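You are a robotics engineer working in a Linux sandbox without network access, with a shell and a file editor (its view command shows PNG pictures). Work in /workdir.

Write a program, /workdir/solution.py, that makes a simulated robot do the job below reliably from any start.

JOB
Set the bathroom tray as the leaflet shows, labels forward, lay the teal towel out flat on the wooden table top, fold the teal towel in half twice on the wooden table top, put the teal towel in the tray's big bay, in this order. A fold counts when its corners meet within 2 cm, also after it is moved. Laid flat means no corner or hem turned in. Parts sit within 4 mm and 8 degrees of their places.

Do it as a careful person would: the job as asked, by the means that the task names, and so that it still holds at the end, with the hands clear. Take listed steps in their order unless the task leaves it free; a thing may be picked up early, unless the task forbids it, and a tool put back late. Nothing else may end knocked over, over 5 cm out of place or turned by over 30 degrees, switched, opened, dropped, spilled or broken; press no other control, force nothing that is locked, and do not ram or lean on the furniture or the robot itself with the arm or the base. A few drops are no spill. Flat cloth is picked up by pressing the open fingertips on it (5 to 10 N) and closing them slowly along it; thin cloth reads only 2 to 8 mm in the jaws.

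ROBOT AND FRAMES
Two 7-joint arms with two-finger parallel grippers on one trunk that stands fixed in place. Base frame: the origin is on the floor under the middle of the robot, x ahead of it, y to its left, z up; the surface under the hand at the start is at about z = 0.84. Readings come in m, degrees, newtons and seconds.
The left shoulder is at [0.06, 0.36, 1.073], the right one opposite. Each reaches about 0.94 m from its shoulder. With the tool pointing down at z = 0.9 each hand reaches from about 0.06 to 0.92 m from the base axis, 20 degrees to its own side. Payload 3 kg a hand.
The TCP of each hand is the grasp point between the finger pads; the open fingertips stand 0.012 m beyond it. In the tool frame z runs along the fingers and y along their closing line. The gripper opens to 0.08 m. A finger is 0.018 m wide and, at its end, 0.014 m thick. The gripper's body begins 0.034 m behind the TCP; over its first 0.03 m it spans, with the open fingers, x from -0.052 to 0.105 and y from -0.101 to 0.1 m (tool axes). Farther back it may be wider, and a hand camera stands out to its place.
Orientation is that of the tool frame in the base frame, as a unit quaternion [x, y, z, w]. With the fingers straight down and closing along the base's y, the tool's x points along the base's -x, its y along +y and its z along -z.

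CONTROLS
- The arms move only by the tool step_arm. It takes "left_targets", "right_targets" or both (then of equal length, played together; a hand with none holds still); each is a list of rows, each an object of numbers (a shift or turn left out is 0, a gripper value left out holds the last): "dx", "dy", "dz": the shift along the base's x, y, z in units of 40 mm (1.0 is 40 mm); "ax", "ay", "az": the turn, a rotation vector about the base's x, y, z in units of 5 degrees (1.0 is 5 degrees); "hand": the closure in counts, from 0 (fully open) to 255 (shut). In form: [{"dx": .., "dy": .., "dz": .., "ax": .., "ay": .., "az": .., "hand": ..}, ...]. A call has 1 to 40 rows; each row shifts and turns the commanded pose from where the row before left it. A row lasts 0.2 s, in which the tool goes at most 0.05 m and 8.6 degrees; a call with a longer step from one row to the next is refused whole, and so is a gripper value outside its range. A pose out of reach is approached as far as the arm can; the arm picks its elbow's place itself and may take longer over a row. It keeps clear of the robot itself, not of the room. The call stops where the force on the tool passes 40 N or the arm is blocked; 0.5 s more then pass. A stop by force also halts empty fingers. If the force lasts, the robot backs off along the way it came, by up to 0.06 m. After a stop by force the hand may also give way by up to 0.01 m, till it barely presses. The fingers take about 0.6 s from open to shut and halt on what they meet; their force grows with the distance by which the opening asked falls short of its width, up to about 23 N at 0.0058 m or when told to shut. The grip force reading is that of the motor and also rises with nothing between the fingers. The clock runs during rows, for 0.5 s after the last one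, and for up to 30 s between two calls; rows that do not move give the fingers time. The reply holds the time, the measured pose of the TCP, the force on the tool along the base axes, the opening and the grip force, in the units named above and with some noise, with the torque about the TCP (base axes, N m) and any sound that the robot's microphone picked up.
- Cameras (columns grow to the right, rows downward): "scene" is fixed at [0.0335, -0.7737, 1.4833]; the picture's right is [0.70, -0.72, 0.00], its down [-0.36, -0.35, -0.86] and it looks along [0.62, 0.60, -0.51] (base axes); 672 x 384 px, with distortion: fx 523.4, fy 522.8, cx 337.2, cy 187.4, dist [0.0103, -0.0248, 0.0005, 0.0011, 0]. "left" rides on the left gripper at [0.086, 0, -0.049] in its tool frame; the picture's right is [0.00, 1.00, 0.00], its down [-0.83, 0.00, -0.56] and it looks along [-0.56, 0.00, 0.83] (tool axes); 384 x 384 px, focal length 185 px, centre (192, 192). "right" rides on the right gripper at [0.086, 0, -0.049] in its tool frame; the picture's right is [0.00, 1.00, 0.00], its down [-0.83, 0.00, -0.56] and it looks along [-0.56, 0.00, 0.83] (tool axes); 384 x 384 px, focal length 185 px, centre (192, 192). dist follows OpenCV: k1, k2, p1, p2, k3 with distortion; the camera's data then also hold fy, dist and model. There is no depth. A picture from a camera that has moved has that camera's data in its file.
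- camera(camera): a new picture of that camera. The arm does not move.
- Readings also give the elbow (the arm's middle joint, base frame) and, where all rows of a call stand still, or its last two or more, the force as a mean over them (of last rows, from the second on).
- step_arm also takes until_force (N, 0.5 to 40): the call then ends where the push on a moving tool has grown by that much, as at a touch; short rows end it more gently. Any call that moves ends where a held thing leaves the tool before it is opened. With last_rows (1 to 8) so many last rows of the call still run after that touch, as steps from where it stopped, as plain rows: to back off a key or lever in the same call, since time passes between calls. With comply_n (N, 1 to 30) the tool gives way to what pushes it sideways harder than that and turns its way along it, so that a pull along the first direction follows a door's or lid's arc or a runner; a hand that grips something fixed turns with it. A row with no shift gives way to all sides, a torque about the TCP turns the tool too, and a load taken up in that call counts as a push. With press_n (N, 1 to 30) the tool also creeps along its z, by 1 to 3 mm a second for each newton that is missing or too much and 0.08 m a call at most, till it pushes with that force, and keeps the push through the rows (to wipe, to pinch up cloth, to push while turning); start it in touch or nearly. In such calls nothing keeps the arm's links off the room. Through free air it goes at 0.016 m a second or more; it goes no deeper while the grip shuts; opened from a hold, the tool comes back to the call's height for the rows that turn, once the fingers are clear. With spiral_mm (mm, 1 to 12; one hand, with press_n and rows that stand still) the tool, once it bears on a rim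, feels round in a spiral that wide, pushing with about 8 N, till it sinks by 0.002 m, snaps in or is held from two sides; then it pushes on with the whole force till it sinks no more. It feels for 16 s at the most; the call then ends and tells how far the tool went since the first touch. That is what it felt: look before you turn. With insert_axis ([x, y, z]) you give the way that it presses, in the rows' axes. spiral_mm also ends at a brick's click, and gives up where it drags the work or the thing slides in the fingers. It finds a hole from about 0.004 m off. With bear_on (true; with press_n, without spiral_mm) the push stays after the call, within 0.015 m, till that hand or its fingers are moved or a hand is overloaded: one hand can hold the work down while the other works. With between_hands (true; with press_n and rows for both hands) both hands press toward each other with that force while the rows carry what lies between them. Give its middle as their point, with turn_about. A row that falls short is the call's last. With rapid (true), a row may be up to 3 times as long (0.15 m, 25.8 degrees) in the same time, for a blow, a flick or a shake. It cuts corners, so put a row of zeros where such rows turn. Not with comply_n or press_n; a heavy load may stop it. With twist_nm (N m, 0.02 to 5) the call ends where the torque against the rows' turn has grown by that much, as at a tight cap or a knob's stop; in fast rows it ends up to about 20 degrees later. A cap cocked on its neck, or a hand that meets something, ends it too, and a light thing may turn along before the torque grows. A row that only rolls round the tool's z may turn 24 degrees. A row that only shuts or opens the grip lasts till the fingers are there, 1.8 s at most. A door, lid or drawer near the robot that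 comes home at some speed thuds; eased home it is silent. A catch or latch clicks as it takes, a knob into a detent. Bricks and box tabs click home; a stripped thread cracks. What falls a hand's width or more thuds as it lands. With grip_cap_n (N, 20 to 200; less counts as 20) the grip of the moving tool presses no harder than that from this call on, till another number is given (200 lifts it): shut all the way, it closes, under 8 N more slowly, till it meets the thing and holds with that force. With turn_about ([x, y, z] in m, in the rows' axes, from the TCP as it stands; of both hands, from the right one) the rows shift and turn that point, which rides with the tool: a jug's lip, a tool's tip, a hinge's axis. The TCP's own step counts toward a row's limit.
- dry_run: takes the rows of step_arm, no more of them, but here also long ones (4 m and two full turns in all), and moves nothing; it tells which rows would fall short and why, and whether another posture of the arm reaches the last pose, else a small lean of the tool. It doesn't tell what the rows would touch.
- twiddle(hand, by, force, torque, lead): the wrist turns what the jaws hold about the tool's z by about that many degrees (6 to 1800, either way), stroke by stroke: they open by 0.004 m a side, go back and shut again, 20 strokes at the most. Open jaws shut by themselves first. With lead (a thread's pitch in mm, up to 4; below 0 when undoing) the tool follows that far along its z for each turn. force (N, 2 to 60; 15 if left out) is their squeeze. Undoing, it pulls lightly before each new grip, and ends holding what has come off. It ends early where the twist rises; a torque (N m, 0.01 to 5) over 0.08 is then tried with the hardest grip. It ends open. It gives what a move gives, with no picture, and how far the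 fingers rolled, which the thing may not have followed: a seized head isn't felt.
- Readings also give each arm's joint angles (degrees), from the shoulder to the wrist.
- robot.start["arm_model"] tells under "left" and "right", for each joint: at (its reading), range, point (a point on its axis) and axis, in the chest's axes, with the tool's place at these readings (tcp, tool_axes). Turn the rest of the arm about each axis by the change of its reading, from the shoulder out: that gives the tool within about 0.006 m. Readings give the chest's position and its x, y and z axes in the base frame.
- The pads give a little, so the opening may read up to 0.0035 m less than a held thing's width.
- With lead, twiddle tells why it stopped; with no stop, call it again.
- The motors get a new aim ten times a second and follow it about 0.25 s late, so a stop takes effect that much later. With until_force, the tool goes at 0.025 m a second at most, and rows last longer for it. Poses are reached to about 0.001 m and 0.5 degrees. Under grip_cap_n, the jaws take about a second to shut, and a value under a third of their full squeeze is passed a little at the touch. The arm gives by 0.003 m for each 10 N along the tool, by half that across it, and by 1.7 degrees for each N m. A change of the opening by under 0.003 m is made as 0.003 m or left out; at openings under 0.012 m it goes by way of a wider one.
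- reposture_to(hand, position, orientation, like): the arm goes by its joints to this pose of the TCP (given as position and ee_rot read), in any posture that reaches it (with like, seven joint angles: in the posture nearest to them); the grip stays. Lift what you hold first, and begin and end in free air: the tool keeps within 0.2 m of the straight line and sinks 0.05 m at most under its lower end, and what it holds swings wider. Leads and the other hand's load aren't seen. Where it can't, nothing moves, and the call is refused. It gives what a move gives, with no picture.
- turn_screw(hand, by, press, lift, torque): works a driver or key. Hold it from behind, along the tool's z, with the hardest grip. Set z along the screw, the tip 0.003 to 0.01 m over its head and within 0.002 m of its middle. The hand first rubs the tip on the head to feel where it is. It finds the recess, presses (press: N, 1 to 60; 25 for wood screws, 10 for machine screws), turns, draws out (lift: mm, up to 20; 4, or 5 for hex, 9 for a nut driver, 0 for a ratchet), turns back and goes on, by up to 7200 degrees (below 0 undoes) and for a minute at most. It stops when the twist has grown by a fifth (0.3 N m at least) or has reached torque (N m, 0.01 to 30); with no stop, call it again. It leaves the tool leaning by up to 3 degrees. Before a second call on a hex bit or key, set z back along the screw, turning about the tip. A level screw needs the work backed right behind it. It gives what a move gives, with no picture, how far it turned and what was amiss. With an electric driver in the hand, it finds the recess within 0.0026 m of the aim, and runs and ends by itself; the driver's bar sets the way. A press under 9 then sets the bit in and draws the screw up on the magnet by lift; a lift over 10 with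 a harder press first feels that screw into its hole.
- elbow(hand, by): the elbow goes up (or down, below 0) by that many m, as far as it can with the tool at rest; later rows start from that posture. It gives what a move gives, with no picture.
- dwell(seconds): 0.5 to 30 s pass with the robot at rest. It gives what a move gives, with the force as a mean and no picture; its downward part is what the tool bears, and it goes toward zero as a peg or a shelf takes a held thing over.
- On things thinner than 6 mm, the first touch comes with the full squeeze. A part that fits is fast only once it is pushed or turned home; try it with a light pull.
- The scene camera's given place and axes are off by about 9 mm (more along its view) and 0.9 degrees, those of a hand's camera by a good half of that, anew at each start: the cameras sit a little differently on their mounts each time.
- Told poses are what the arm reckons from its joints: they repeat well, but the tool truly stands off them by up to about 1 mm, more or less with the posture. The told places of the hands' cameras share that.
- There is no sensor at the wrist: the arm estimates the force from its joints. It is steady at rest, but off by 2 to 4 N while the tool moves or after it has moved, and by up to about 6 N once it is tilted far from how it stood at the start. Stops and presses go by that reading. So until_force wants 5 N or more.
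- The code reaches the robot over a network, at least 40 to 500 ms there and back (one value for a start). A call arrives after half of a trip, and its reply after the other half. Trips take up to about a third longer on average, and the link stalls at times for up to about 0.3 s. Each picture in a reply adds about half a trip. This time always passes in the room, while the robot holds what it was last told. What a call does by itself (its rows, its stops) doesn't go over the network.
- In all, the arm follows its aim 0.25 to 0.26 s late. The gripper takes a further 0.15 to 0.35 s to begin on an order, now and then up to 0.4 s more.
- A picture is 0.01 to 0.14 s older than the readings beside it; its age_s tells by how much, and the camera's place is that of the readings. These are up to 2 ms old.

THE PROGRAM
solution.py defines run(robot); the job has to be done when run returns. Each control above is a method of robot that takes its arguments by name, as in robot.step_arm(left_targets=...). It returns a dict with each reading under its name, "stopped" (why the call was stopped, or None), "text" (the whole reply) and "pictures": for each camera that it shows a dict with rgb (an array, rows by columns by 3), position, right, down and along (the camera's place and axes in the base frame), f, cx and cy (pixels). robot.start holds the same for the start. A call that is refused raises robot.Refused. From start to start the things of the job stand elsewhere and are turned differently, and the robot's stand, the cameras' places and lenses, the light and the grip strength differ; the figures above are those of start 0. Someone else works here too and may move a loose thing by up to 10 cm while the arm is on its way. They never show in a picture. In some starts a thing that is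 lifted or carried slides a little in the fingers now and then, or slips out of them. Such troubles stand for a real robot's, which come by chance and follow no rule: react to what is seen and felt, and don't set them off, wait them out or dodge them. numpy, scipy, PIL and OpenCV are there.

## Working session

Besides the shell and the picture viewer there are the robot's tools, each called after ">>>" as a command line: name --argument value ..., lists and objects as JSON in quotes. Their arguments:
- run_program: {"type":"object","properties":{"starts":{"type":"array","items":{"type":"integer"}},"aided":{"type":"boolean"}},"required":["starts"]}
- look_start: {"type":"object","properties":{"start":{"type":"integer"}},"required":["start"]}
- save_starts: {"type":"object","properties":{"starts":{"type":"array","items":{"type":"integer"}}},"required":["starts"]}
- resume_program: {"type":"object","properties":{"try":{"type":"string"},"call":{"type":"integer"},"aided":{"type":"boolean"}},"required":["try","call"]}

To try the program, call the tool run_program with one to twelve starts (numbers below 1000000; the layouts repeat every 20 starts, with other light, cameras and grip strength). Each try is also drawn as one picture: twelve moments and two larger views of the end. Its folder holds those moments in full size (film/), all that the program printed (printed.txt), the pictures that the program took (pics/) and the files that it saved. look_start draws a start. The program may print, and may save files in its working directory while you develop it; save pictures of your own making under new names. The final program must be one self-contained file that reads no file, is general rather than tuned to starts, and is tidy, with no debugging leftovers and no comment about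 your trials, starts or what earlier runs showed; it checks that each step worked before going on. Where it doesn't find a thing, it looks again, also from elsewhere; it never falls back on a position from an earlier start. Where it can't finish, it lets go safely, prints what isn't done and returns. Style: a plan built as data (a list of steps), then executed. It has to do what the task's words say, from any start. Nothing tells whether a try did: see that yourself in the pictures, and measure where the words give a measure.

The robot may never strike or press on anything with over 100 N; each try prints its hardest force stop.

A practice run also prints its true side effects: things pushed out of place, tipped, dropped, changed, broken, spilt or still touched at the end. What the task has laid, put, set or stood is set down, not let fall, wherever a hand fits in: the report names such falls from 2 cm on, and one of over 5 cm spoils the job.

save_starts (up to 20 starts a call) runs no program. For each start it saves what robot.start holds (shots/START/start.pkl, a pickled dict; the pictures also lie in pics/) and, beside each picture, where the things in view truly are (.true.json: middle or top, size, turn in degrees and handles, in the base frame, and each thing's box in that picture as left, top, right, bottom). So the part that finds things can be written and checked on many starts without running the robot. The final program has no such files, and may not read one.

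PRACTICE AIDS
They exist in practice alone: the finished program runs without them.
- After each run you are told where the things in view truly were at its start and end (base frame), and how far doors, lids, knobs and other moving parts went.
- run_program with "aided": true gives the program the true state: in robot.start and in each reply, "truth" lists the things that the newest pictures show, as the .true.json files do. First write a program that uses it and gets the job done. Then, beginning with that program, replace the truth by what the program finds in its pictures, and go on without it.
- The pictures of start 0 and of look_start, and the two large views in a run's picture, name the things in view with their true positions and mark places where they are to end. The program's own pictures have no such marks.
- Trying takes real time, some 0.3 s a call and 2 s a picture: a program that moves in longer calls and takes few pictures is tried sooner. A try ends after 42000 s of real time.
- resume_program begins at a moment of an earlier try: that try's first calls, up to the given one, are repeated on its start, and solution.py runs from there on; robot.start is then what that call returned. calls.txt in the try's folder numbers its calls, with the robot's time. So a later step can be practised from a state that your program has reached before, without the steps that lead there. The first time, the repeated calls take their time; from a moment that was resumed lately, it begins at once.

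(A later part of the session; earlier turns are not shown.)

```bash
cd /workdir; ls; ls dev; wc -l dev/*.py; cat dev/mk.sh
```

```text
__pycache__
dev
pics
runs
shots
solution.py
start0
v
core.py
dbg.py
dbgt.py
e1.py
e10.py
e11.py
e12.py
e13.py
e2.py
e3.py
e4.py
e5.py
e6.py
e7.py
e8.py
e9.py
find.py
last.sh
lib0.py
mk.sh
mock.py
multi.sh
rect.py
room.py
see.py
show.py
tray.py
tw0.py
vt.py
  181 dev/core.py
   34 dev/dbg.py
   28 dev/dbgt.py
   13 dev/e1.py
   25 dev/e10.py
   32 dev/e11.py
   27 dev/e12.py
   10 dev/e13.py
   22 dev/e2.py
   10 dev/e3.py
   16 dev/e4.py
    8 dev/e5.py
   22 dev/e6.py
   66 dev/e7.py
   20 dev/e8.py
   13 dev/e9.py
  262 dev/find.py
  104 dev/lib0.py
   26 dev/mock.py
   13 dev/rect.py
   81 dev/room.py
  143 dev/see.py
   11 dev/show.py
  333 dev/tray.py
   88 dev/tw0.py
   22 dev/vt.py
 1610 total
#!/bin/bash
cd /workdir; cat dev/core.py dev/see.py dev/find.py dev/room.py dev/tray.py ${X:-} dev/dbg.py dev/dbgt.py "$@" > solution.py; python3 -m py_compile solution.py && wc -l solution.py
```

```bash
cd /workdir; cat dev/core.py dev/see.py
```

```text
import itertools
import math
from dataclasses import dataclass

import cv2
import numpy as np
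from scipy import ndimage, optimize
from scipy.spatial.transform import Rotation

HANDS = ("left", "right")
SHOULDER = {"left": np.array([0.06, 0.36, 1.073]), "right": np.array([0.06, -0.36, 1.073])}
SIDE = {"left": 1.0, "right": -1.0}
TOOL_DOWN = np.diag([-1.0, 1.0, -1.0])
TABLE = 0.84
FINGERTIP = 0.012
WRIST_REACH = 0.705


class Setback(Exception):
    """A step did not work out; it may be tried again."""


def unit(v):
    v = np.asarray(v, float)
    return v / max(np.linalg.norm(v), 1e-12)


def heading(v):
    return math.degrees(math.atan2(v[1], v[0]))


def towards(degrees):
    return np.array([math.cos(math.radians(degrees)), math.sin(math.radians(degrees))])


def left_of(v):
    return np.array([-v[1], v[0]])


def wrap(angle, period=360.0):
    return (angle + period / 2) % period - period / 2


def turned(v, degrees):
    """The plane vector or vectors v, turned about the origin."""
    c, s = towards(degrees)
    return np.asarray(v, float) @ np.array([[c, s], [-s, c]])


def pose(xy, z, yaw, lean=(0.0, 0.0)):
    """A tool pose: the TCP, the way its camera faces, and the way and degrees its fingers lean."""
    return np.array([xy[0], xy[1], z, yaw, lean[0], lean[1]], float)


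def shifted(p, dx=0.0, dy=0.0, dz=0.0):
    return p + np.array([dx, dy, dz, 0, 0, 0])


def tool_axes(p):
    lean = Rotation.from_rotvec([p[5], -p[4], 0.0], degrees=True)
    return (lean * Rotation.from_euler("z", p[3], degrees=True)).as_matrix() @ TOOL_DOWN


def bearing(hand, xy):
    return heading(np.asarray(xy[:2]) - SHOULDER[hand][:2])


def wrist_turn(hand, xy, yaw):
    """About what the last joint reads at this yaw; it goes from -209 to 119."""
    return SIDE[hand] * (yaw - bearing(hand, xy))


def easy_yaw(hand, xy, yaw, period=360.0):
    """The equivalent of the yaw that is nearest to the middle of the wrist's range."""
    middle = bearing(hand, xy) - 45.0 * SIDE[hand]
    return middle + wrap(yaw - middle, period)


def wrist_distance(hand, p):
    along = tool_axes(p)[:, 2]
    v = p[:3] - 0.207 * along - SHOULDER[hand]
    axial = v @ along
    return math.hypot(math.sqrt(max(v @ v - axial * axial, 0.0)) - 0.088, axial)


def in_reach(hand, p):
    """The pose, leaning away from the shoulder as far as is needed to reach it."""
    p = p.copy()
    for _ in range(70):
        if wrist_distance(hand, p) <= WRIST_REACH:
            break
        p[4:] += towards(bearing(hand, p))
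    return p


def counts(opening):
    return float(np.clip(255.0 * (1.0 - opening / 0.08), 0.0, 255.0))


class Arms:
    """Moves the two arms along straight lines between poses and keeps the newest readings."""

    def __init__(self, robot):
        self.robot = robot
        self.now = robot.start

    def call(self, control, **arguments):
        try:
            reply = getattr(self.robot, control)(**arguments)
        except self.robot.Refused as refusal:
            raise Setback(f"{control} was refused: {refusal}") from refusal
        if "left_position" in reply:
            self.now = reply
        return reply

    def axes(self, hand):
        return Rotation.from_quat(self.now[hand + "_ee_rot"]).as_matrix()

    def pose(self, hand):
        place, axes = np.array(self.now[hand + "_position"], float), self.axes(hand)
        lean = unit(axes[:2, 2]) * math.degrees(math.acos(np.clip(-axes[2, 2], -1, 1)))
        upright = Rotation.from_rotvec([-lean[1], lean[0], 0.0], degrees=True).as_matrix() @ axes
        about = bearing(hand, place) + SIDE[hand] * self.now[hand + "_joint angles"][6]
        return pose(place, place[2], about + wrap(heading(-upright[:, 0]) - about), lean)

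    def width(self, hand):
        return self.now[hand + "_width"]

    def push(self, hand):
        return self.now[hand + "_ft_force"][2]

    def move(self, paths, step=0.045, turn=8.0, opening=None, rest=0, **options):
        """Takes each hand through its list of poses; the hands pass their poses together."""
        paths = {h: [self.pose(h)] + list(np.atleast_2d(path)) for h, path in paths.items()}
        rows = {h: [] for h in paths}
        for leg in range(1, len(next(iter(paths.values())))):
            spans = [path[leg] - path[leg - 1] for path in paths.values()]
            need = max(max(np.linalg.norm(s[:3]) / step, np.linalg.norm(s[3:]) / turn) for s in spans)
            for hand, path in paths.items():
                stops = np.linspace(path[leg - 1], path[leg], max(1, math.ceil(need - 1e-6)) + 1)
                rows[hand] += [self.row(a, b) for a, b in zip(stops, stops[1:])]
        for hand_rows in rows.values():
            hand_rows += [{} for _ in range(rest)]
            if opening is not None:
                hand_rows[0]["hand"] = counts(opening)
        if step > 0.05 or turn > 8.3:
            options["rapid"] = True
        return self.play(rows, **options)

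    def travel(self, paths, **options):
        """A brisk move through free air."""
        return self.move(paths, step=0.08, turn=20.0, **options)

    @staticmethod
    def row(a, b):
        turn = Rotation.from_matrix(tool_axes(b) @ tool_axes(a).T).as_rotvec(degrees=True)
        values = np.r_[(b[:3] - a[:3]) / 0.04, turn / 5.0]
        return {key: float(v) for key, v in zip(("dx", "dy", "dz", "ax", "ay", "az"), values)}

    def play(self, rows, **options):
        for first in range(0, len(next(iter(rows.values()))), 40):
            reply = self.call("step_arm", **{h + "_targets": r[first:first + 40] for h, r in rows.items()}, **options)
            if reply["stopped"]:
                if "until_force" in options:
                    break
                raise Setback(reply["stopped"])
        return reply

    def grip(self, hands, openings, **options):
        """Takes the fingers through these openings with the arms at rest."""
        return self.play({h: [{"hand": counts(o)} for o in np.atleast_1d(openings)] for h in hands}, **options)

    def miss(self, hand, goal):
        """How far the hand stands from the pose: in m and in degrees."""
        turn = Rotation.from_matrix(tool_axes(goal) @ self.axes(hand).T).magnitude()
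        return np.linalg.norm(self.pose(hand)[:3] - goal[:3]), math.degrees(turn)

    def check(self, hand, goal):
        distance, angle = self.miss(hand, goal)
        if distance > 0.008 or angle > 4.0:
            raise Setback(f"the {hand} hand fell short of its goal")


def disc(radius, corners=32):
    angles = np.arange(corners) * 2 * np.pi / corners
    return radius * np.c_[np.cos(angles), np.sin(angles)]


def slab(length, width, rounding=0.002):
    """The outline of a rectangle with rounded corners."""
    arc = turned(disc(rounding, 16), 11.25)
    return arc + np.sign(arc) * [length / 2 - rounding, width / 2 - rounding]


def solid(*levels):
    """The corners of a convex body that has these outlines at these heights."""
    return np.vstack([np.c_[outline, np.full(len(outline), z)] for outline, z in levels])


def placed(points, place):
    """The points of a thing that stands at this place: x, y, z and turn."""
    return np.c_[turned(points[:, :2], place[3]), points[:, 2]] + place[:3]


def ramp(values, low, high):
    return np.clip((values - low) / (high - low), 0.0, 1.0)


TABLE_TONES = np.array([0.12, -0.26, 5.15])

# How surely a pixel has a colour, by its redness, blueness and brightness against the table's wood.
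COLOURS = {
    "orange": lambda red, blue, light: ramp(red, 0.08, 0.18) * np.maximum(
        ramp(blue, -0.35, -0.75) * ramp(light, -1.5, -1.0), ramp(blue, 0.05, -0.05) * ramp(light, -0.3, -0.1)),
    "green": lambda red, blue, light: ramp(red, -0.2, -0.55) * ramp(blue, 0.1, -0.05),
    "pink": lambda red, blue, light: ramp(red - 0.25 * blue, -0.05, 0.08) * ramp(blue, 0.08, 0.26) * ramp(light, -1.7, -1.2),
    "blue": lambda red, blue, light: ramp(blue, 0.3, 0.55) * ramp(red, 0.2, 0.05),
    "yellow": lambda red, blue, light: ramp(blue + 3 * red, -0.12, -0.4) * ramp(red, -0.3, -0.15) * ramp(blue, -0.08, -0.25) * ramp(light, -1.3, -0.8),
    "white": lambda red, blue, light: ramp(blue - red, 0.1, 0.3) * ramp(abs(red + 0.08), 0.2, 0.1) * ramp(blue, 0.45, 0.35) * ramp(light, -0.9, -0.3),
    "label": lambda red, blue, light: ramp(blue, -0.02, 0.12) * ramp(abs(red + 0.05), 0.25, 0.12) * ramp(light, -1.9, -1.4),
    "teal": lambda red, blue, light: ramp(red, -0.15, -0.55) * ramp(blue, -0.15, 0.0) * ramp(blue, 0.5, 0.4),
    "brown": lambda red, blue, light: ramp(red + 0.4 * blue, 0.05, 0.18) * ramp(light, -0.1, -0.4),
}


class View:
    """A picture of a hand's camera, with the pose of that hand and the error of the camera's mount."""

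    def __init__(self, picture, tcp, tool, opening, mount):
        self.rgb = picture["rgb"].astype(np.float32)
        self.focal = picture["f"]
        self.centre = np.array([picture["cx"], picture["cy"]]) - 0.5
        self.told_origin = np.array(picture["position"], float)
        self.told_axes = np.array([picture["right"], picture["down"], picture["along"]], float).T
        self.tcp, self.tool = np.array(tcp, float), tool
        self.set_mount(mount)
        self.opening = opening
        self.free = ~self.hand_mask(opening)
        logs = np.log(cv2.GaussianBlur(self.rgb, (0, 0), 0.6) + 4.0)
        tones = np.dstack([logs[..., 0] - logs[..., 1], logs[..., 2] - logs[..., 1], logs[..., 1]])
        wood = self.free & np.all(np.abs(tones - TABLE_TONES) < [0.1, 0.16, 0.6], 2)
        table = np.median(tones[wood], 0) if wood.sum() > 2000 else TABLE_TONES
        gain = np.clip(TABLE_TONES[1] / table[1], 0.85, 1.4)
        self.tones = (tones - table) * [gain, gain, 1.0]
        smooth = np.where(self.free[..., None], cv2.GaussianBlur(np.sqrt(self.rgb), (0, 0), 0.6), np.float32("nan"))
        self.slopes = [cv2.Sobel(smooth, -1, *order, scale=1 / 8) for order in ((1, 0), (0, 1))]

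    def colour(self, *names):
        """How surely each pixel has one of these colours; not a number where the hand hides it."""
        sure = np.max([COLOURS[name](*np.moveaxis(self.tones, 2, 0)) for name in names], 0)
        return np.where(self.free, sure, np.nan)

    def set_mount(self, mount):
        self.origin = self.told_origin + self.told_axes @ mount[:3]
        self.axes = self.told_axes @ Rotation.from_rotvec(mount[3:]).as_matrix()

    def pixels(self, points):
        local = (points - self.origin) @ self.axes
        return self.centre + self.focal * local[..., :2] / np.maximum(local[..., 2:], 1e-3)

    def points(self, pixels, z):
        """Where the rays of these pixels meet the level z."""
        flat = (np.asarray(pixels, float) - self.centre) / self.focal
        rays = np.concatenate([flat, np.ones_like(flat[..., :1])], -1) @ self.axes.T
        return self.origin + rays * (z - self.origin[2]) / np.minimum(rays[..., 2:], -1e-3)

    def mask(self, *solids):
        covered = np.zeros(self.rgb.shape[:2], np.uint8)
        for corners in solids:
            hull = cv2.convexHull(np.clip(self.pixels(corners), -1e4, 1e4).astype(np.float32))
            cv2.fillConvexPoly(covered, np.round(hull * 16).astype(np.int32), 1, shift=4)
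        return covered > 0

    def hand_mask(self, opening):
        tip = slab(0.024, 0.021) + [0.0, opening / 2 + 0.007]
        root = slab(0.030, 0.026) + [0.0, opening / 2 + 0.020]
        fingers = [solid((tip, 0.014), (tip, -0.010)), solid((tip, 0.0), (root, -0.020), (root, -0.036))]
        parts = fingers + [f * [1, -1, 1] for f in fingers] + [solid((slab(0.05, 0.22), -0.030), (slab(0.05, 0.22), -0.07))]
        return self.mask(*(self.tcp + part @ self.tool.T for part in parts))

    def sample(self, image, pixels):
        """The image at these pixels; not a number outside it."""
        pixels = np.asarray(pixels, np.float32)
        return cv2.remap(image.astype(np.float32), pixels[..., 0], pixels[..., 1], cv2.INTER_LINEAR,
                         borderValue=(math.nan,) * 3)

    def outline(self, solids, spacing=3.0):
        """Points of the solids that lie on their joint silhouette, and its outward normals in the picture."""
        flats = [self.pixels(corners).astype(np.float32) for corners in solids]
        hulls = [cv2.convexHull(flat, returnPoints=False)[:, 0] for flat in flats]
        points, normals = [], []
        for corners, flat, hull in zip(solids, flats, hulls):
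            sides = flat[np.roll(hull, -1)] - flat[hull]
            lengths = np.maximum(np.linalg.norm(sides, axis=1), 1e-6)
            ends = np.cumsum(lengths)
            stops = np.linspace(0.0, ends[-1], int(np.clip(ends[-1] / spacing, 12, 300)), endpoint=False)
            k = np.searchsorted(ends, stops)
            share = (1.0 - (ends[k] - stops) / lengths[k])[:, None]
            near, far = hull[k], np.roll(hull, -1)[k]
            depth = np.maximum((corners - self.origin) @ self.axes[:, 2], 1e-3)[:, None]
            share = share * depth[near] / (share * depth[near] + (1 - share) * depth[far])
            spots = corners[near] * (1 - share) + corners[far] * share
            bare = np.ones(len(spots), bool)
            for other, other_hull in zip(flats, hulls):
                if other is not flat:
                    bare &= [cv2.pointPolygonTest(other[other_hull], tuple(p), True) < -1.0 for p in self.pixels(spots)]
            points.append(spots[bare])
            normals.append((sides[k][:, ::-1] * [1, -1] / lengths[k, None])[bare])
        return np.vstack(points), np.vstack(normals)

    def edges(self, image, points, normals, reach):
        """Near each point, the pixel where the image falls most steeply along the normal, and that fall."""
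        steps = np.arange(-reach - 1.5, reach + 1.6, 0.5)
        start = self.pixels(points)
        line = start[:, None] + steps[:, None] * normals[:, None]
        aside = normals[:, None, ::-1] * [1, -1]
        profile = sum(self.sample(image, line + k * aside) for k in (-1, 0, 1)) / 3
        fall = profile[:, :-4] - profile[:, 4:]
        seen = np.isfinite(fall).all(1)
        fall = np.nan_to_num(fall)
        best = np.argmax(fall[:, 1:-1] * (1.0 - 0.3 * (steps[3:-3] / reach) ** 2), 1) + 1
        before, peak, after = (fall[np.arange(len(best)), best + k] for k in (-1, 0, 1))
        nudge = np.clip(0.5 * (after - before) / np.maximum(2 * peak - before - after, 1e-6), -1, 1)
        return start + (steps[best + 2] + 0.5 * nudge)[:, None] * normals, np.where(seen, np.maximum(peak, 0.0), 0.0), seen
```

```bash
cd /workdir; cat dev/find.py dev/room.py
```

```text
TRAY_OUTLINE = slab(0.28, 0.30, 0.008)
BAY_OUTLINE = slab(0.264, 0.192) + [0.0, -0.046]
TRAY_FLOOR, STRIP_TOP, TRAY_RIM = 0.006, 0.0275, 0.030
STRIP_Y = 0.0985
HOLES = ((0.110, 0.017), (0.068, 0.017), (0.026, 0.017), (-0.028, 0.028))
CAP, LABEL_BAND, LABEL_HALF_ARC = disc(0.011), (0.0303, 0.0677), 68
BOTTLE_TINTS = {"orange": (0.6, -1.0), "green": (-1.2, -0.4), "pink": (1.8, 0.8)}
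PAD_SIDE, PAD_TIP = 0.0091, 0.0092


@dataclass(frozen=True, eq=False)
class Part:
    """A part of the set. A bottle's turn is the way that its label faces."""
    name: str
    kind: str
    colour: str
    size: tuple  # length, width and height
    face: float  # the height at which its top edge shows
    grip: float  # the height of the TCP over its foot when it is held
    seat: tuple  # its place in the tray's frame, as the leaflet shows it
    sink: float  # how deep it goes into its seat

    @property
    def outline(self):
        return disc(self.size[0] / 2) if self.kind != "bar" else slab(*self.size[:2], 0.007)

    @property
    def height(self):
        return self.size[2]

    @property
    def held(self):
        """Its width between the fingers."""
        return 0.022 if self.kind == "bottle" else self.size[1]

    @property
    def opening(self):
        return min(self.held + 0.018, 0.078)

    def solids(self, place):
        levels = [((self.outline, 0.0), (self.outline, self.height))]
        if self.kind == "bottle":
            levels = [((self.outline, 0.0), (self.outline, 0.071), (CAP, 0.077)), ((CAP, 0.077), (CAP, self.face))]
        return [placed(solid(*level), place) for level in levels]

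    def marks(self, view, place, hidden):
        """Points on those of the part's edges that show well in this view, and their normals in the picture."""
        def ring(outline, z):
            return view.outline([placed(solid((outline, z)), place)], 2.5)

        def only(mark, keep):
            return mark[0][keep], mark[1][keep]

        tops = {"bottle": CAP, "cup": disc(0.0232), "bar": slab(self.size[0] - 0.0012, self.size[1] - 0.001, 0.007)}
        marks = [ring(tops.get(self.kind, self.outline), self.face)]
        if self.kind in ("bottle", "cup"):
            wall = view.outline(self.solids(place), 2.5)
            marks.append(only(wall, (wall[0][:, 2] > place[2] + 0.025) & (wall[0][:, 2] < place[2] + 0.094)))
        for z in LABEL_BAND if self.kind == "bottle" else ():
            arc = ring(self.outline, z)
            marks.append(only(arc, (arc[0] - place[:3])[:, :2] @ unit((view.origin - place[:3])[:2]) > 0.006))
        points, normals = (np.vstack(both) for both in zip(*marks))
        return only((points, normals), view.sample(hidden, view.pixels(points)[None])[0] < 0.5)

    def colour_in(self, view):
        """How surely each pixel shows this part, with its label or its inside."""
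        own = view.colour(self.colour)
        if self.kind == "bottle":
            return np.maximum(own, view.colour("label"))
        if self.kind == "cup":
            blobs = cv2.morphologyEx(np.uint8(own > 0.4), cv2.MORPH_CLOSE, np.ones((5, 5)))
            for blob in cv2.findContours(blobs, cv2.RETR_EXTERNAL, cv2.CHAIN_APPROX_SIMPLE)[0]:
                cv2.fillConvexPoly(blobs, cv2.convexHull(blob), 1)
            return np.maximum(own, cv2.erode(blobs, np.ones((3, 3))))
        return own


ORANGE, GREEN, PINK = (
    Part(f"{colour} bottle", "bottle", colour, (0.032, 0.032, 0.096), 0.095, 0.092, (x, STRIP_Y, TRAY_FLOOR, 180.0), 0.0215)
    for colour, (x, _) in zip(("orange", "green", "pink"), HOLES))
DISH = Part("soap dish", "bar", "white", (0.072, 0.046, 0.020), 0.020, 0.022, (-0.1038, STRIP_Y, 0.0225, 90.0), 0.005)
SOAP = Part("soap", "bar", "yellow", (0.052, 0.030, 0.020), 0.0178, 0.022, (-0.1038, STRIP_Y, 0.0265, 90.0), 0.016)
MUG = Part("mug", "cup", "blue", (0.054, 0.054, 0.082), 0.082, 0.076, (HOLES[3][0], STRIP_Y, TRAY_FLOOR, 0.0), 0.0215)
COVER = Part("mug cover", "lid", "white", (0.060, 0.060, 0.016), 0.016, 0.016, (HOLES[3][0], STRIP_Y, 0.076, 0.0), 0.012)
PARTS = (ORANGE, GREEN, PINK, MUG, SOAP, DISH, COVER)


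def local(points, place):
    """The points in the frame of a thing that stands at this place."""
    return placed(np.atleast_2d(points) - place[:3], (0.0, 0.0, 0.0, -place[3]))


def depth_inside(outline, xy):
    """How far the point lies inside the outline; negative outside."""
    return cv2.pointPolygonTest(np.float32(outline * 1000), (xy[0] * 1000.0, xy[1] * 1000.0), True) / 1000


class Chart:
    """A grid over a level patch of the room, for looking at pictures as from straight above."""

    def __init__(self, low, high, cell):
        self.low, self.cell = np.array(low, float), cell
        self.xy = np.stack(np.meshgrid(*(np.arange(a, b, cell) for a, b in zip(low, high)), indexing="ij"), -1)

    def of(self, view, image, z):
        return view.sample(image, view.pixels(np.dstack([self.xy, np.full(self.xy.shape[:2], z)])))

    def place(self, index):
        return self.low + np.asarray(index) * self.cell

    def mask(self, outline):
        covered = np.zeros(self.xy.shape[:2], np.uint8)
        cv2.fillPoly(covered, [np.round((outline - self.low)[:, ::-1] / self.cell * 16).astype(np.int32)], 1, shift=4)
        return covered > 0


def spot_tray(view):
    """The tray's rough place, or None: a brown frame of its size with dark holes along one side."""
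    chart, stencil = Chart((0.1, -0.6), (1.0, 0.6), 0.003), Chart((-0.225, -0.225), (0.226, 0.226), 0.003)
    brown = np.nan_to_num(chart.of(view, view.colour("brown"), TABLE + STRIP_TOP), nan=0.4)
    scores = []
    for turn in range(-44, 45, 4):
        inner, frame, outer = (stencil.mask(turned(slab(0.28 + k, 0.30 + k), turn)) for k in (-0.04, 0.0, 0.03))
        template = (frame & ~inner) / (frame & ~inner).sum() - (outer & ~frame) / (outer & ~frame).sum()
        match = cv2.filter2D(brown, -1, template.astype(np.float32), borderType=cv2.BORDER_CONSTANT)
        scores.append((match.max(), *chart.place(np.unravel_index(match.argmax(), match.shape)), TABLE, turn))
    return np.array(max(scores)[1:]) if max(scores)[0] > 0.45 else None


def pad_marks(view):
    """Points on the outer edges and tips of the dark finger pads, and their normals in the picture."""
    half, spread = view.opening / 2, np.linspace(0.0, 1.0, 6)
    side = np.c_[np.full(6, 0.009), np.full(6, half + PAD_SIDE), 0.007 - 0.010 * spread]
    tip = np.c_[np.full(6, 0.009), half + 0.002 + 0.005 * spread, np.full(6, PAD_TIP)]
    points = np.vstack([side, side * [1, -1, 1], tip, tip * [1, -1, 1]])
    return view.tcp + points @ view.tool.T, np.repeat([[1.0, 0.0], [-1.0, 0.0], [0.0, -1.0], [0.0, -1.0]], 6, 0)


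def fit_tray(views, tray, mount=None, reaches=(20, 12, 6, 4, 3, 2)):
    """Fits the tray's place to its edges, and the camera's mount too if a guess of it is given.

    Returns the place, the mount and the share of the holes' rims that was met."""
    rims = [solid((disc(radius) + [x, STRIP_Y], STRIP_TOP)) for x, radius in HOLES]
    frame = solid((TRAY_OUTLINE, 0.001), (TRAY_OUTLINE, TRAY_RIM - 0.002))
    x = np.r_[tray[0], tray[1], tray[3], 0.0, 0.0, [] if mount is None else mount]
    scale = np.r_[0.001, 0.001, 0.3, 1.0, 1.0, [0.001] * 3, [0.003] * 3][:len(x)]
    darks = [-np.log(view.rgb[..., 1] + 15.0) for view in views]
    images = [(np.where(view.free & (view.colour("white", "blue", "pink", "green") < 0.3), dark, np.nan), view.colour("brown"))
              for view, dark in zip(views, darks)]

    def adopt(x):
        for view in views if mount is not None else ():
            view.set_mount(x[5:])
        return np.array([x[0], x[1], TABLE, x[2]])

    def errors(x):
        place = adopt(x)
        gaps = [np.sum((view.pixels(points if kind == "pad" else placed(points, place)) - found) * normals, 1)
                + {"rim": x[3], "frame": x[4], "pad": x[3]}[kind] for view, kind, points, normals, found, _ in marks]
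        return np.concatenate([gap * mark[5] for gap, mark in zip(gaps, marks)] + [x[3:] / scale[3:] / 5])

    for reach in reaches:
        place, marks, in_sight = adopt(x), [], 0
        for view, dark, (rim_image, frame_image) in zip(views, darks, images):
            shapes = [("frame", frame_image, min(1.0, reach / 14) ** 2, view.outline([placed(frame, place)], 5.0))]
            if reach <= 6:
                shapes += [("rim", rim_image, 1.0, view.outline([placed(rim, place)], 2.0)) for rim in rims]
            if reach <= 4 and mount is not None:
                shapes.append(("pad", np.maximum(dark, -4.3), 1.0, pad_marks(view)))
            for kind, image, weight, (points, normals) in shapes:
                found, fall, seen = view.edges(image, points, normals, 2 * reach if kind == "pad" else reach)
                clear = fall > 0.12
                in_sight += seen.sum() * (kind == "rim")
                marks.append((view, kind, (points if kind == "pad" else local(points, place))[clear], normals[clear],
                              found[clear], math.sqrt(weight) * np.minimum(fall[clear] / 0.4, 1.0)))
        x = optimize.least_squares(errors, x, loss="cauchy", f_scale=reach / 6, x_scale=scale, max_nfev=15).x
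    on_rim = np.concatenate([np.full(len(mark[2]), mark[1] == "rim") for mark in marks])
    met = np.sum(np.abs(errors(x)[:len(on_rim)][on_rim]) < 0.5)
    return adopt(x), x[5:], met / max(in_sight, 60)


def spot_part(views, part, chart, base, hidden):
    """The part's rough place on the chart and how well it matches there, from 0 to 1.

    For each view, hidden marks the pixels that other things take up."""
    size = np.abs(part.outline).max() + 0.02
    size -= size % chart.cell
    stencil = Chart((-size, -size), (size + 1e-4, size + 1e-4), chart.cell)
    top = CAP if part.kind == "bottle" else part.outline
    levels = [(top, 1.0), (part.outline, 0.75), (part.outline, 0.4)] if part.height > 0.05 else [(top, 1.0)]
    images = [[np.where(mask, np.nan, image) for image in (view.colour(part.colour), part.colour_in(view))]
              for view, mask in zip(views, hidden)]

    def layer(which, share):
        seen = np.array([chart.of(view, image[which], base + share * part.height) for view, image in zip(views, images)])
        return (np.nansum(seen, 0) + 0.003) / (np.isfinite(seen).sum(0) + 0.01)

    def mean_over(image, mask):
        return cv2.filter2D(np.float32(image), -1, np.float32(mask / mask.sum()))

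    layers = [layer(int(part.kind == "cup" or share < 0.7), share) for _, share in levels]
    scores = []
    for turn in range(0, 180, 10) if part.kind == "bar" else [0]:
        match = np.mean([mean_over(image, stencil.mask(turned(outline, turn)))
                         for image, (outline, _) in zip(layers, levels)], 0)
        if len(levels) == 1:
            inside = stencil.mask(turned(top, turn))
            match -= mean_over(layers[0], ndimage.binary_dilation(inside, iterations=round(0.008 / chart.cell)) & ~inside)
        scores.append((match.max(), *chart.place(np.unravel_index(match.argmax(), match.shape)), base, turn))
    return np.array(max(scores)[1:]), max(scores)[0]


def edge_scores(view, points, normals):
    """For each candidate set of points, how sharp the picture's edges are across these normals."""
    pixels = view.pixels(points)
    slope = sum(view.sample(view.slopes[k], pixels) * normals[:, k, None] for k in (0, 1))
    return np.nan_to_num(np.sqrt(np.linalg.norm(slope, axis=2) + 0.05), nan=0.4).sum(1)


def fit_part(views, part, place, hidden, window=0.012):
    """Shifts and turns the part to where its edges best meet those of the pictures."""
    place = place.copy()
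    for step, count in ((0.001, round(window / 0.001)), (0.0005, 3), (0.0002, 3)):
        ticks = np.arange(-count, count + 1) * step
        shifts = np.array([(dx, dy, 0.0) for dx in ticks for dy in ticks])
        marks = [part.marks(view, place, mask) for view, mask in zip(views, hidden)]
        scores = []
        for turn in np.arange(-3, 4) * step * 2000 if part.kind == "bar" else [0.0]:
            score = sum(edge_scores(view, placed(points - place[:3], (*place[:3], turn)) + shifts[:, None], normals)
                        for view, (points, normals) in zip(views, marks) if len(points)) + np.zeros(len(shifts))
            score -= 0.02 * np.linalg.norm(shifts, axis=1) + 1e-5 * abs(turn)
            scores.append((score.max(), *shifts[score.argmax()], turn))
        place += max(scores)[1:]
    return place


def label_heading(views, part, place, hidden):
    """The way that the bottle's label faces, and whether one of its upright edges was seen well."""
    angles = np.arange(360.0)
    outward = np.array([towards(a) for a in angles])
    wall = np.array([np.c_[place[:2] + 0.016 * outward, np.full(360, place[2] + z)]
                     for z in np.linspace(LABEL_BAND[0] + 0.004, LABEL_BAND[1] - 0.005, 12)])
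    votes, steps = np.zeros((2, 360))
    for view, mask in zip(views, hidden):
        sight = view.origin - wall[6]
        facing = np.sum(sight[:, :2] * outward, 1) / np.linalg.norm(sight, axis=1)
        weight = np.maximum(facing - 0.2, 0.0) / np.linalg.norm(sight, axis=1)
        layers = np.dstack([view.colour("label") - view.colour(part.colour), view.tones[..., :2] @ BOTTLE_TINTS[part.colour]])
        band = view.sample(np.where(mask[..., None], np.nan, layers), view.pixels(wall))
        seen = np.isfinite(band).all(2)
        paper, tint = (np.where(seen[..., None], band, 0.0).sum(0) / np.maximum(seen.sum(0), 1)[:, None]).T
        weight *= seen.sum(0) >= 8
        votes += weight * (paper - 0.15)
        weight = np.minimum(np.roll(weight, 10), np.roll(weight, -10))
        steps += weight * sum(np.roll(tint, -k) - np.roll(tint, k) for k in range(1, 11)) / 10
    match = np.sign(LABEL_HALF_ARC - np.abs(wrap(angles[:, None] - angles))) @ votes
    rough = heading(outward[match >= match.max() - 0.02 * np.abs(votes).sum()].sum(0))
    sharp = ndimage.gaussian_filter1d(np.roll(steps, -LABEL_HALF_ARC) - np.roll(steps, LABEL_HALF_ARC), 2.0, mode="wrap")
    sharp[np.abs(wrap(angles - rough)) > 25] = 0.0
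    return (angles[sharp.argmax()], True) if sharp.max() > 0.25 else (rough, False)


def shell(x, y, up, spacing):
    """Points on the faces of a box, in the tool frame; up counts from the TCP toward the wrist."""
    ticks = [np.linspace(a, b, math.ceil((b - a) / spacing) + 1) for a, b in (x, y, up)]
    grid = np.stack(np.meshgrid(*ticks, indexing="ij"), -1)
    face = np.ones(grid.shape[:3], bool)
    face[1:-1, 1:-1, 1:-1] = False
    return grid[face] * [1, 1, -1]


HAND_BODY = np.vstack([
    shell((-0.022, 0.022), (-0.103, 0.103), (0.034, 0.18), 0.016),
    shell((-0.053, -0.03), (-0.02, 0.02), (0.04, 0.08), 0.014),
    shell((0.03, 0.11), (-0.018, 0.018), (0.045, 0.09), 0.016),
    solid(*((disc(0.046, 16), -up) for up in np.arange(0.10, 0.21, 0.02)))])


def hand_points(opening):
    finger = np.vstack([shell((-0.009, 0.009), (0.0, 0.014), (-FINGERTIP, 0.008), 0.007),
                        shell((-0.011, 0.011), (0.006, 0.026), (0.018, 0.034), 0.011)]) + [0.0, opening / 2, 0.0]
    return np.vstack([HAND_BODY, finger, finger * [1, -1, 1]])


def block(place, size, rounding=0.0):
    """An upright prism with rounded corners that stands at this place."""
    return np.array([place[0], place[1], place[2] + size[2] / 2, *towards(place[3]), *np.divide(size, 2), rounding])


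def clearance(points, blocks):
    """The least distance of the points from the blocks, up to 0.02 m."""
    least, low, high = 0.02, points.min(0), points.max(0)
    for x, y, z, cos, sin, half_x, half_y, half_z, rounding in blocks:
        span = np.array([abs(cos) * half_x + abs(sin) * half_y, abs(sin) * half_x + abs(cos) * half_y, half_z]) + least
        if np.any(low > (x, y, z) + span) or np.any(high < (x, y, z) - span):
            continue
        dx, dy, dz = (points - (x, y, z)).T
        over_x = np.maximum(np.abs(cos * dx + sin * dy) - half_x + rounding, 0.0)
        over_y = np.maximum(np.abs(cos * dy - sin * dx) - half_y + rounding, 0.0)
        beside = np.maximum(np.hypot(over_x, over_y) - rounding, 0.0)
        least = min(least, np.hypot(beside, np.maximum(np.abs(dz) - half_z, 0.0)).min())
    return least


def pose_clearance(p, points, blocks):
    return clearance(p[:3] + points @ tool_axes(p).T, blocks)


def reachable(hand, p):
    return wrist_distance(hand, p) <= WRIST_REACH + 0.003 and -202.0 <= wrist_turn(hand, p, p[3]) <= 112.0


def path_is_free(hand, path, points, blocks, margin):
    """Whether the way is within reach and keeps the margin, or as much of it as its ends do."""
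    margin = min(margin, *(max(pose_clearance(p, points, blocks) - 0.001, 0.001) for p in (path[0], path[-1])))
    for a, b in zip(path, path[1:]):
        stops = math.ceil(np.linalg.norm((b - a)[:3]) / 0.015 + np.linalg.norm((b - a)[3:]) / 9.0)
        for p in np.linspace(a, b, stops + 1)[1:]:
            if wrist_distance(hand, p) > WRIST_REACH + 0.008 or pose_clearance(p, points, blocks) < margin:
                return False
    return True


def route(hand, start, goal, points, blocks, detours=(), margin=0.009):
    """The poses of the lowest free way from start to goal, or None."""
    for level in np.arange(min(start[2], goal[2]), 1.14, 0.02):
        first, last = (shifted(p, dz=max(level - p[2], 0.0)) for p in (start, goal))
        for detour in (None, *detours):
            middle = [] if detour is None else [pose(detour, level, *(lambda m: (m[3], m[4:]))((first + last) / 2))]
            path = [start, first, *middle, last, goal]
            if path_is_free(hand, path, points, blocks, margin):
                return [b for a, b in zip(path, path[1:]) if np.any(a != b)] or [goal]
    return None


# Place and size in the tray's frame: its walls and its strip.
TRAY_BLOCKS = (((-0.136, 0.0, 0.0), (0.008, 0.30, TRAY_RIM)), ((0.136, 0.0, 0.0), (0.008, 0.30, TRAY_RIM)),
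               ((0.0, -0.146, 0.0), (0.28, 0.008, TRAY_RIM)), ((0.0, 0.101, 0.0), (0.28, 0.098, TRAY_RIM)))
# What the hands keep out of beside the tray: the scale's pan, its body, the tub and the laundry in it.
KEEP_OUT = (((0.265, 0.269, 0.185), (0.32, 0.32, 0.033), 0.025), ((0.261, 0.27, 0.0), (0.24, 0.21, 0.16), 0.01),
            ((-0.046, 0.301, 0.0), (0.27, 0.22, 0.098), 0.01), ((-0.04, 0.31, 0.0), (0.2, 0.16, 0.14), 0.05))
```

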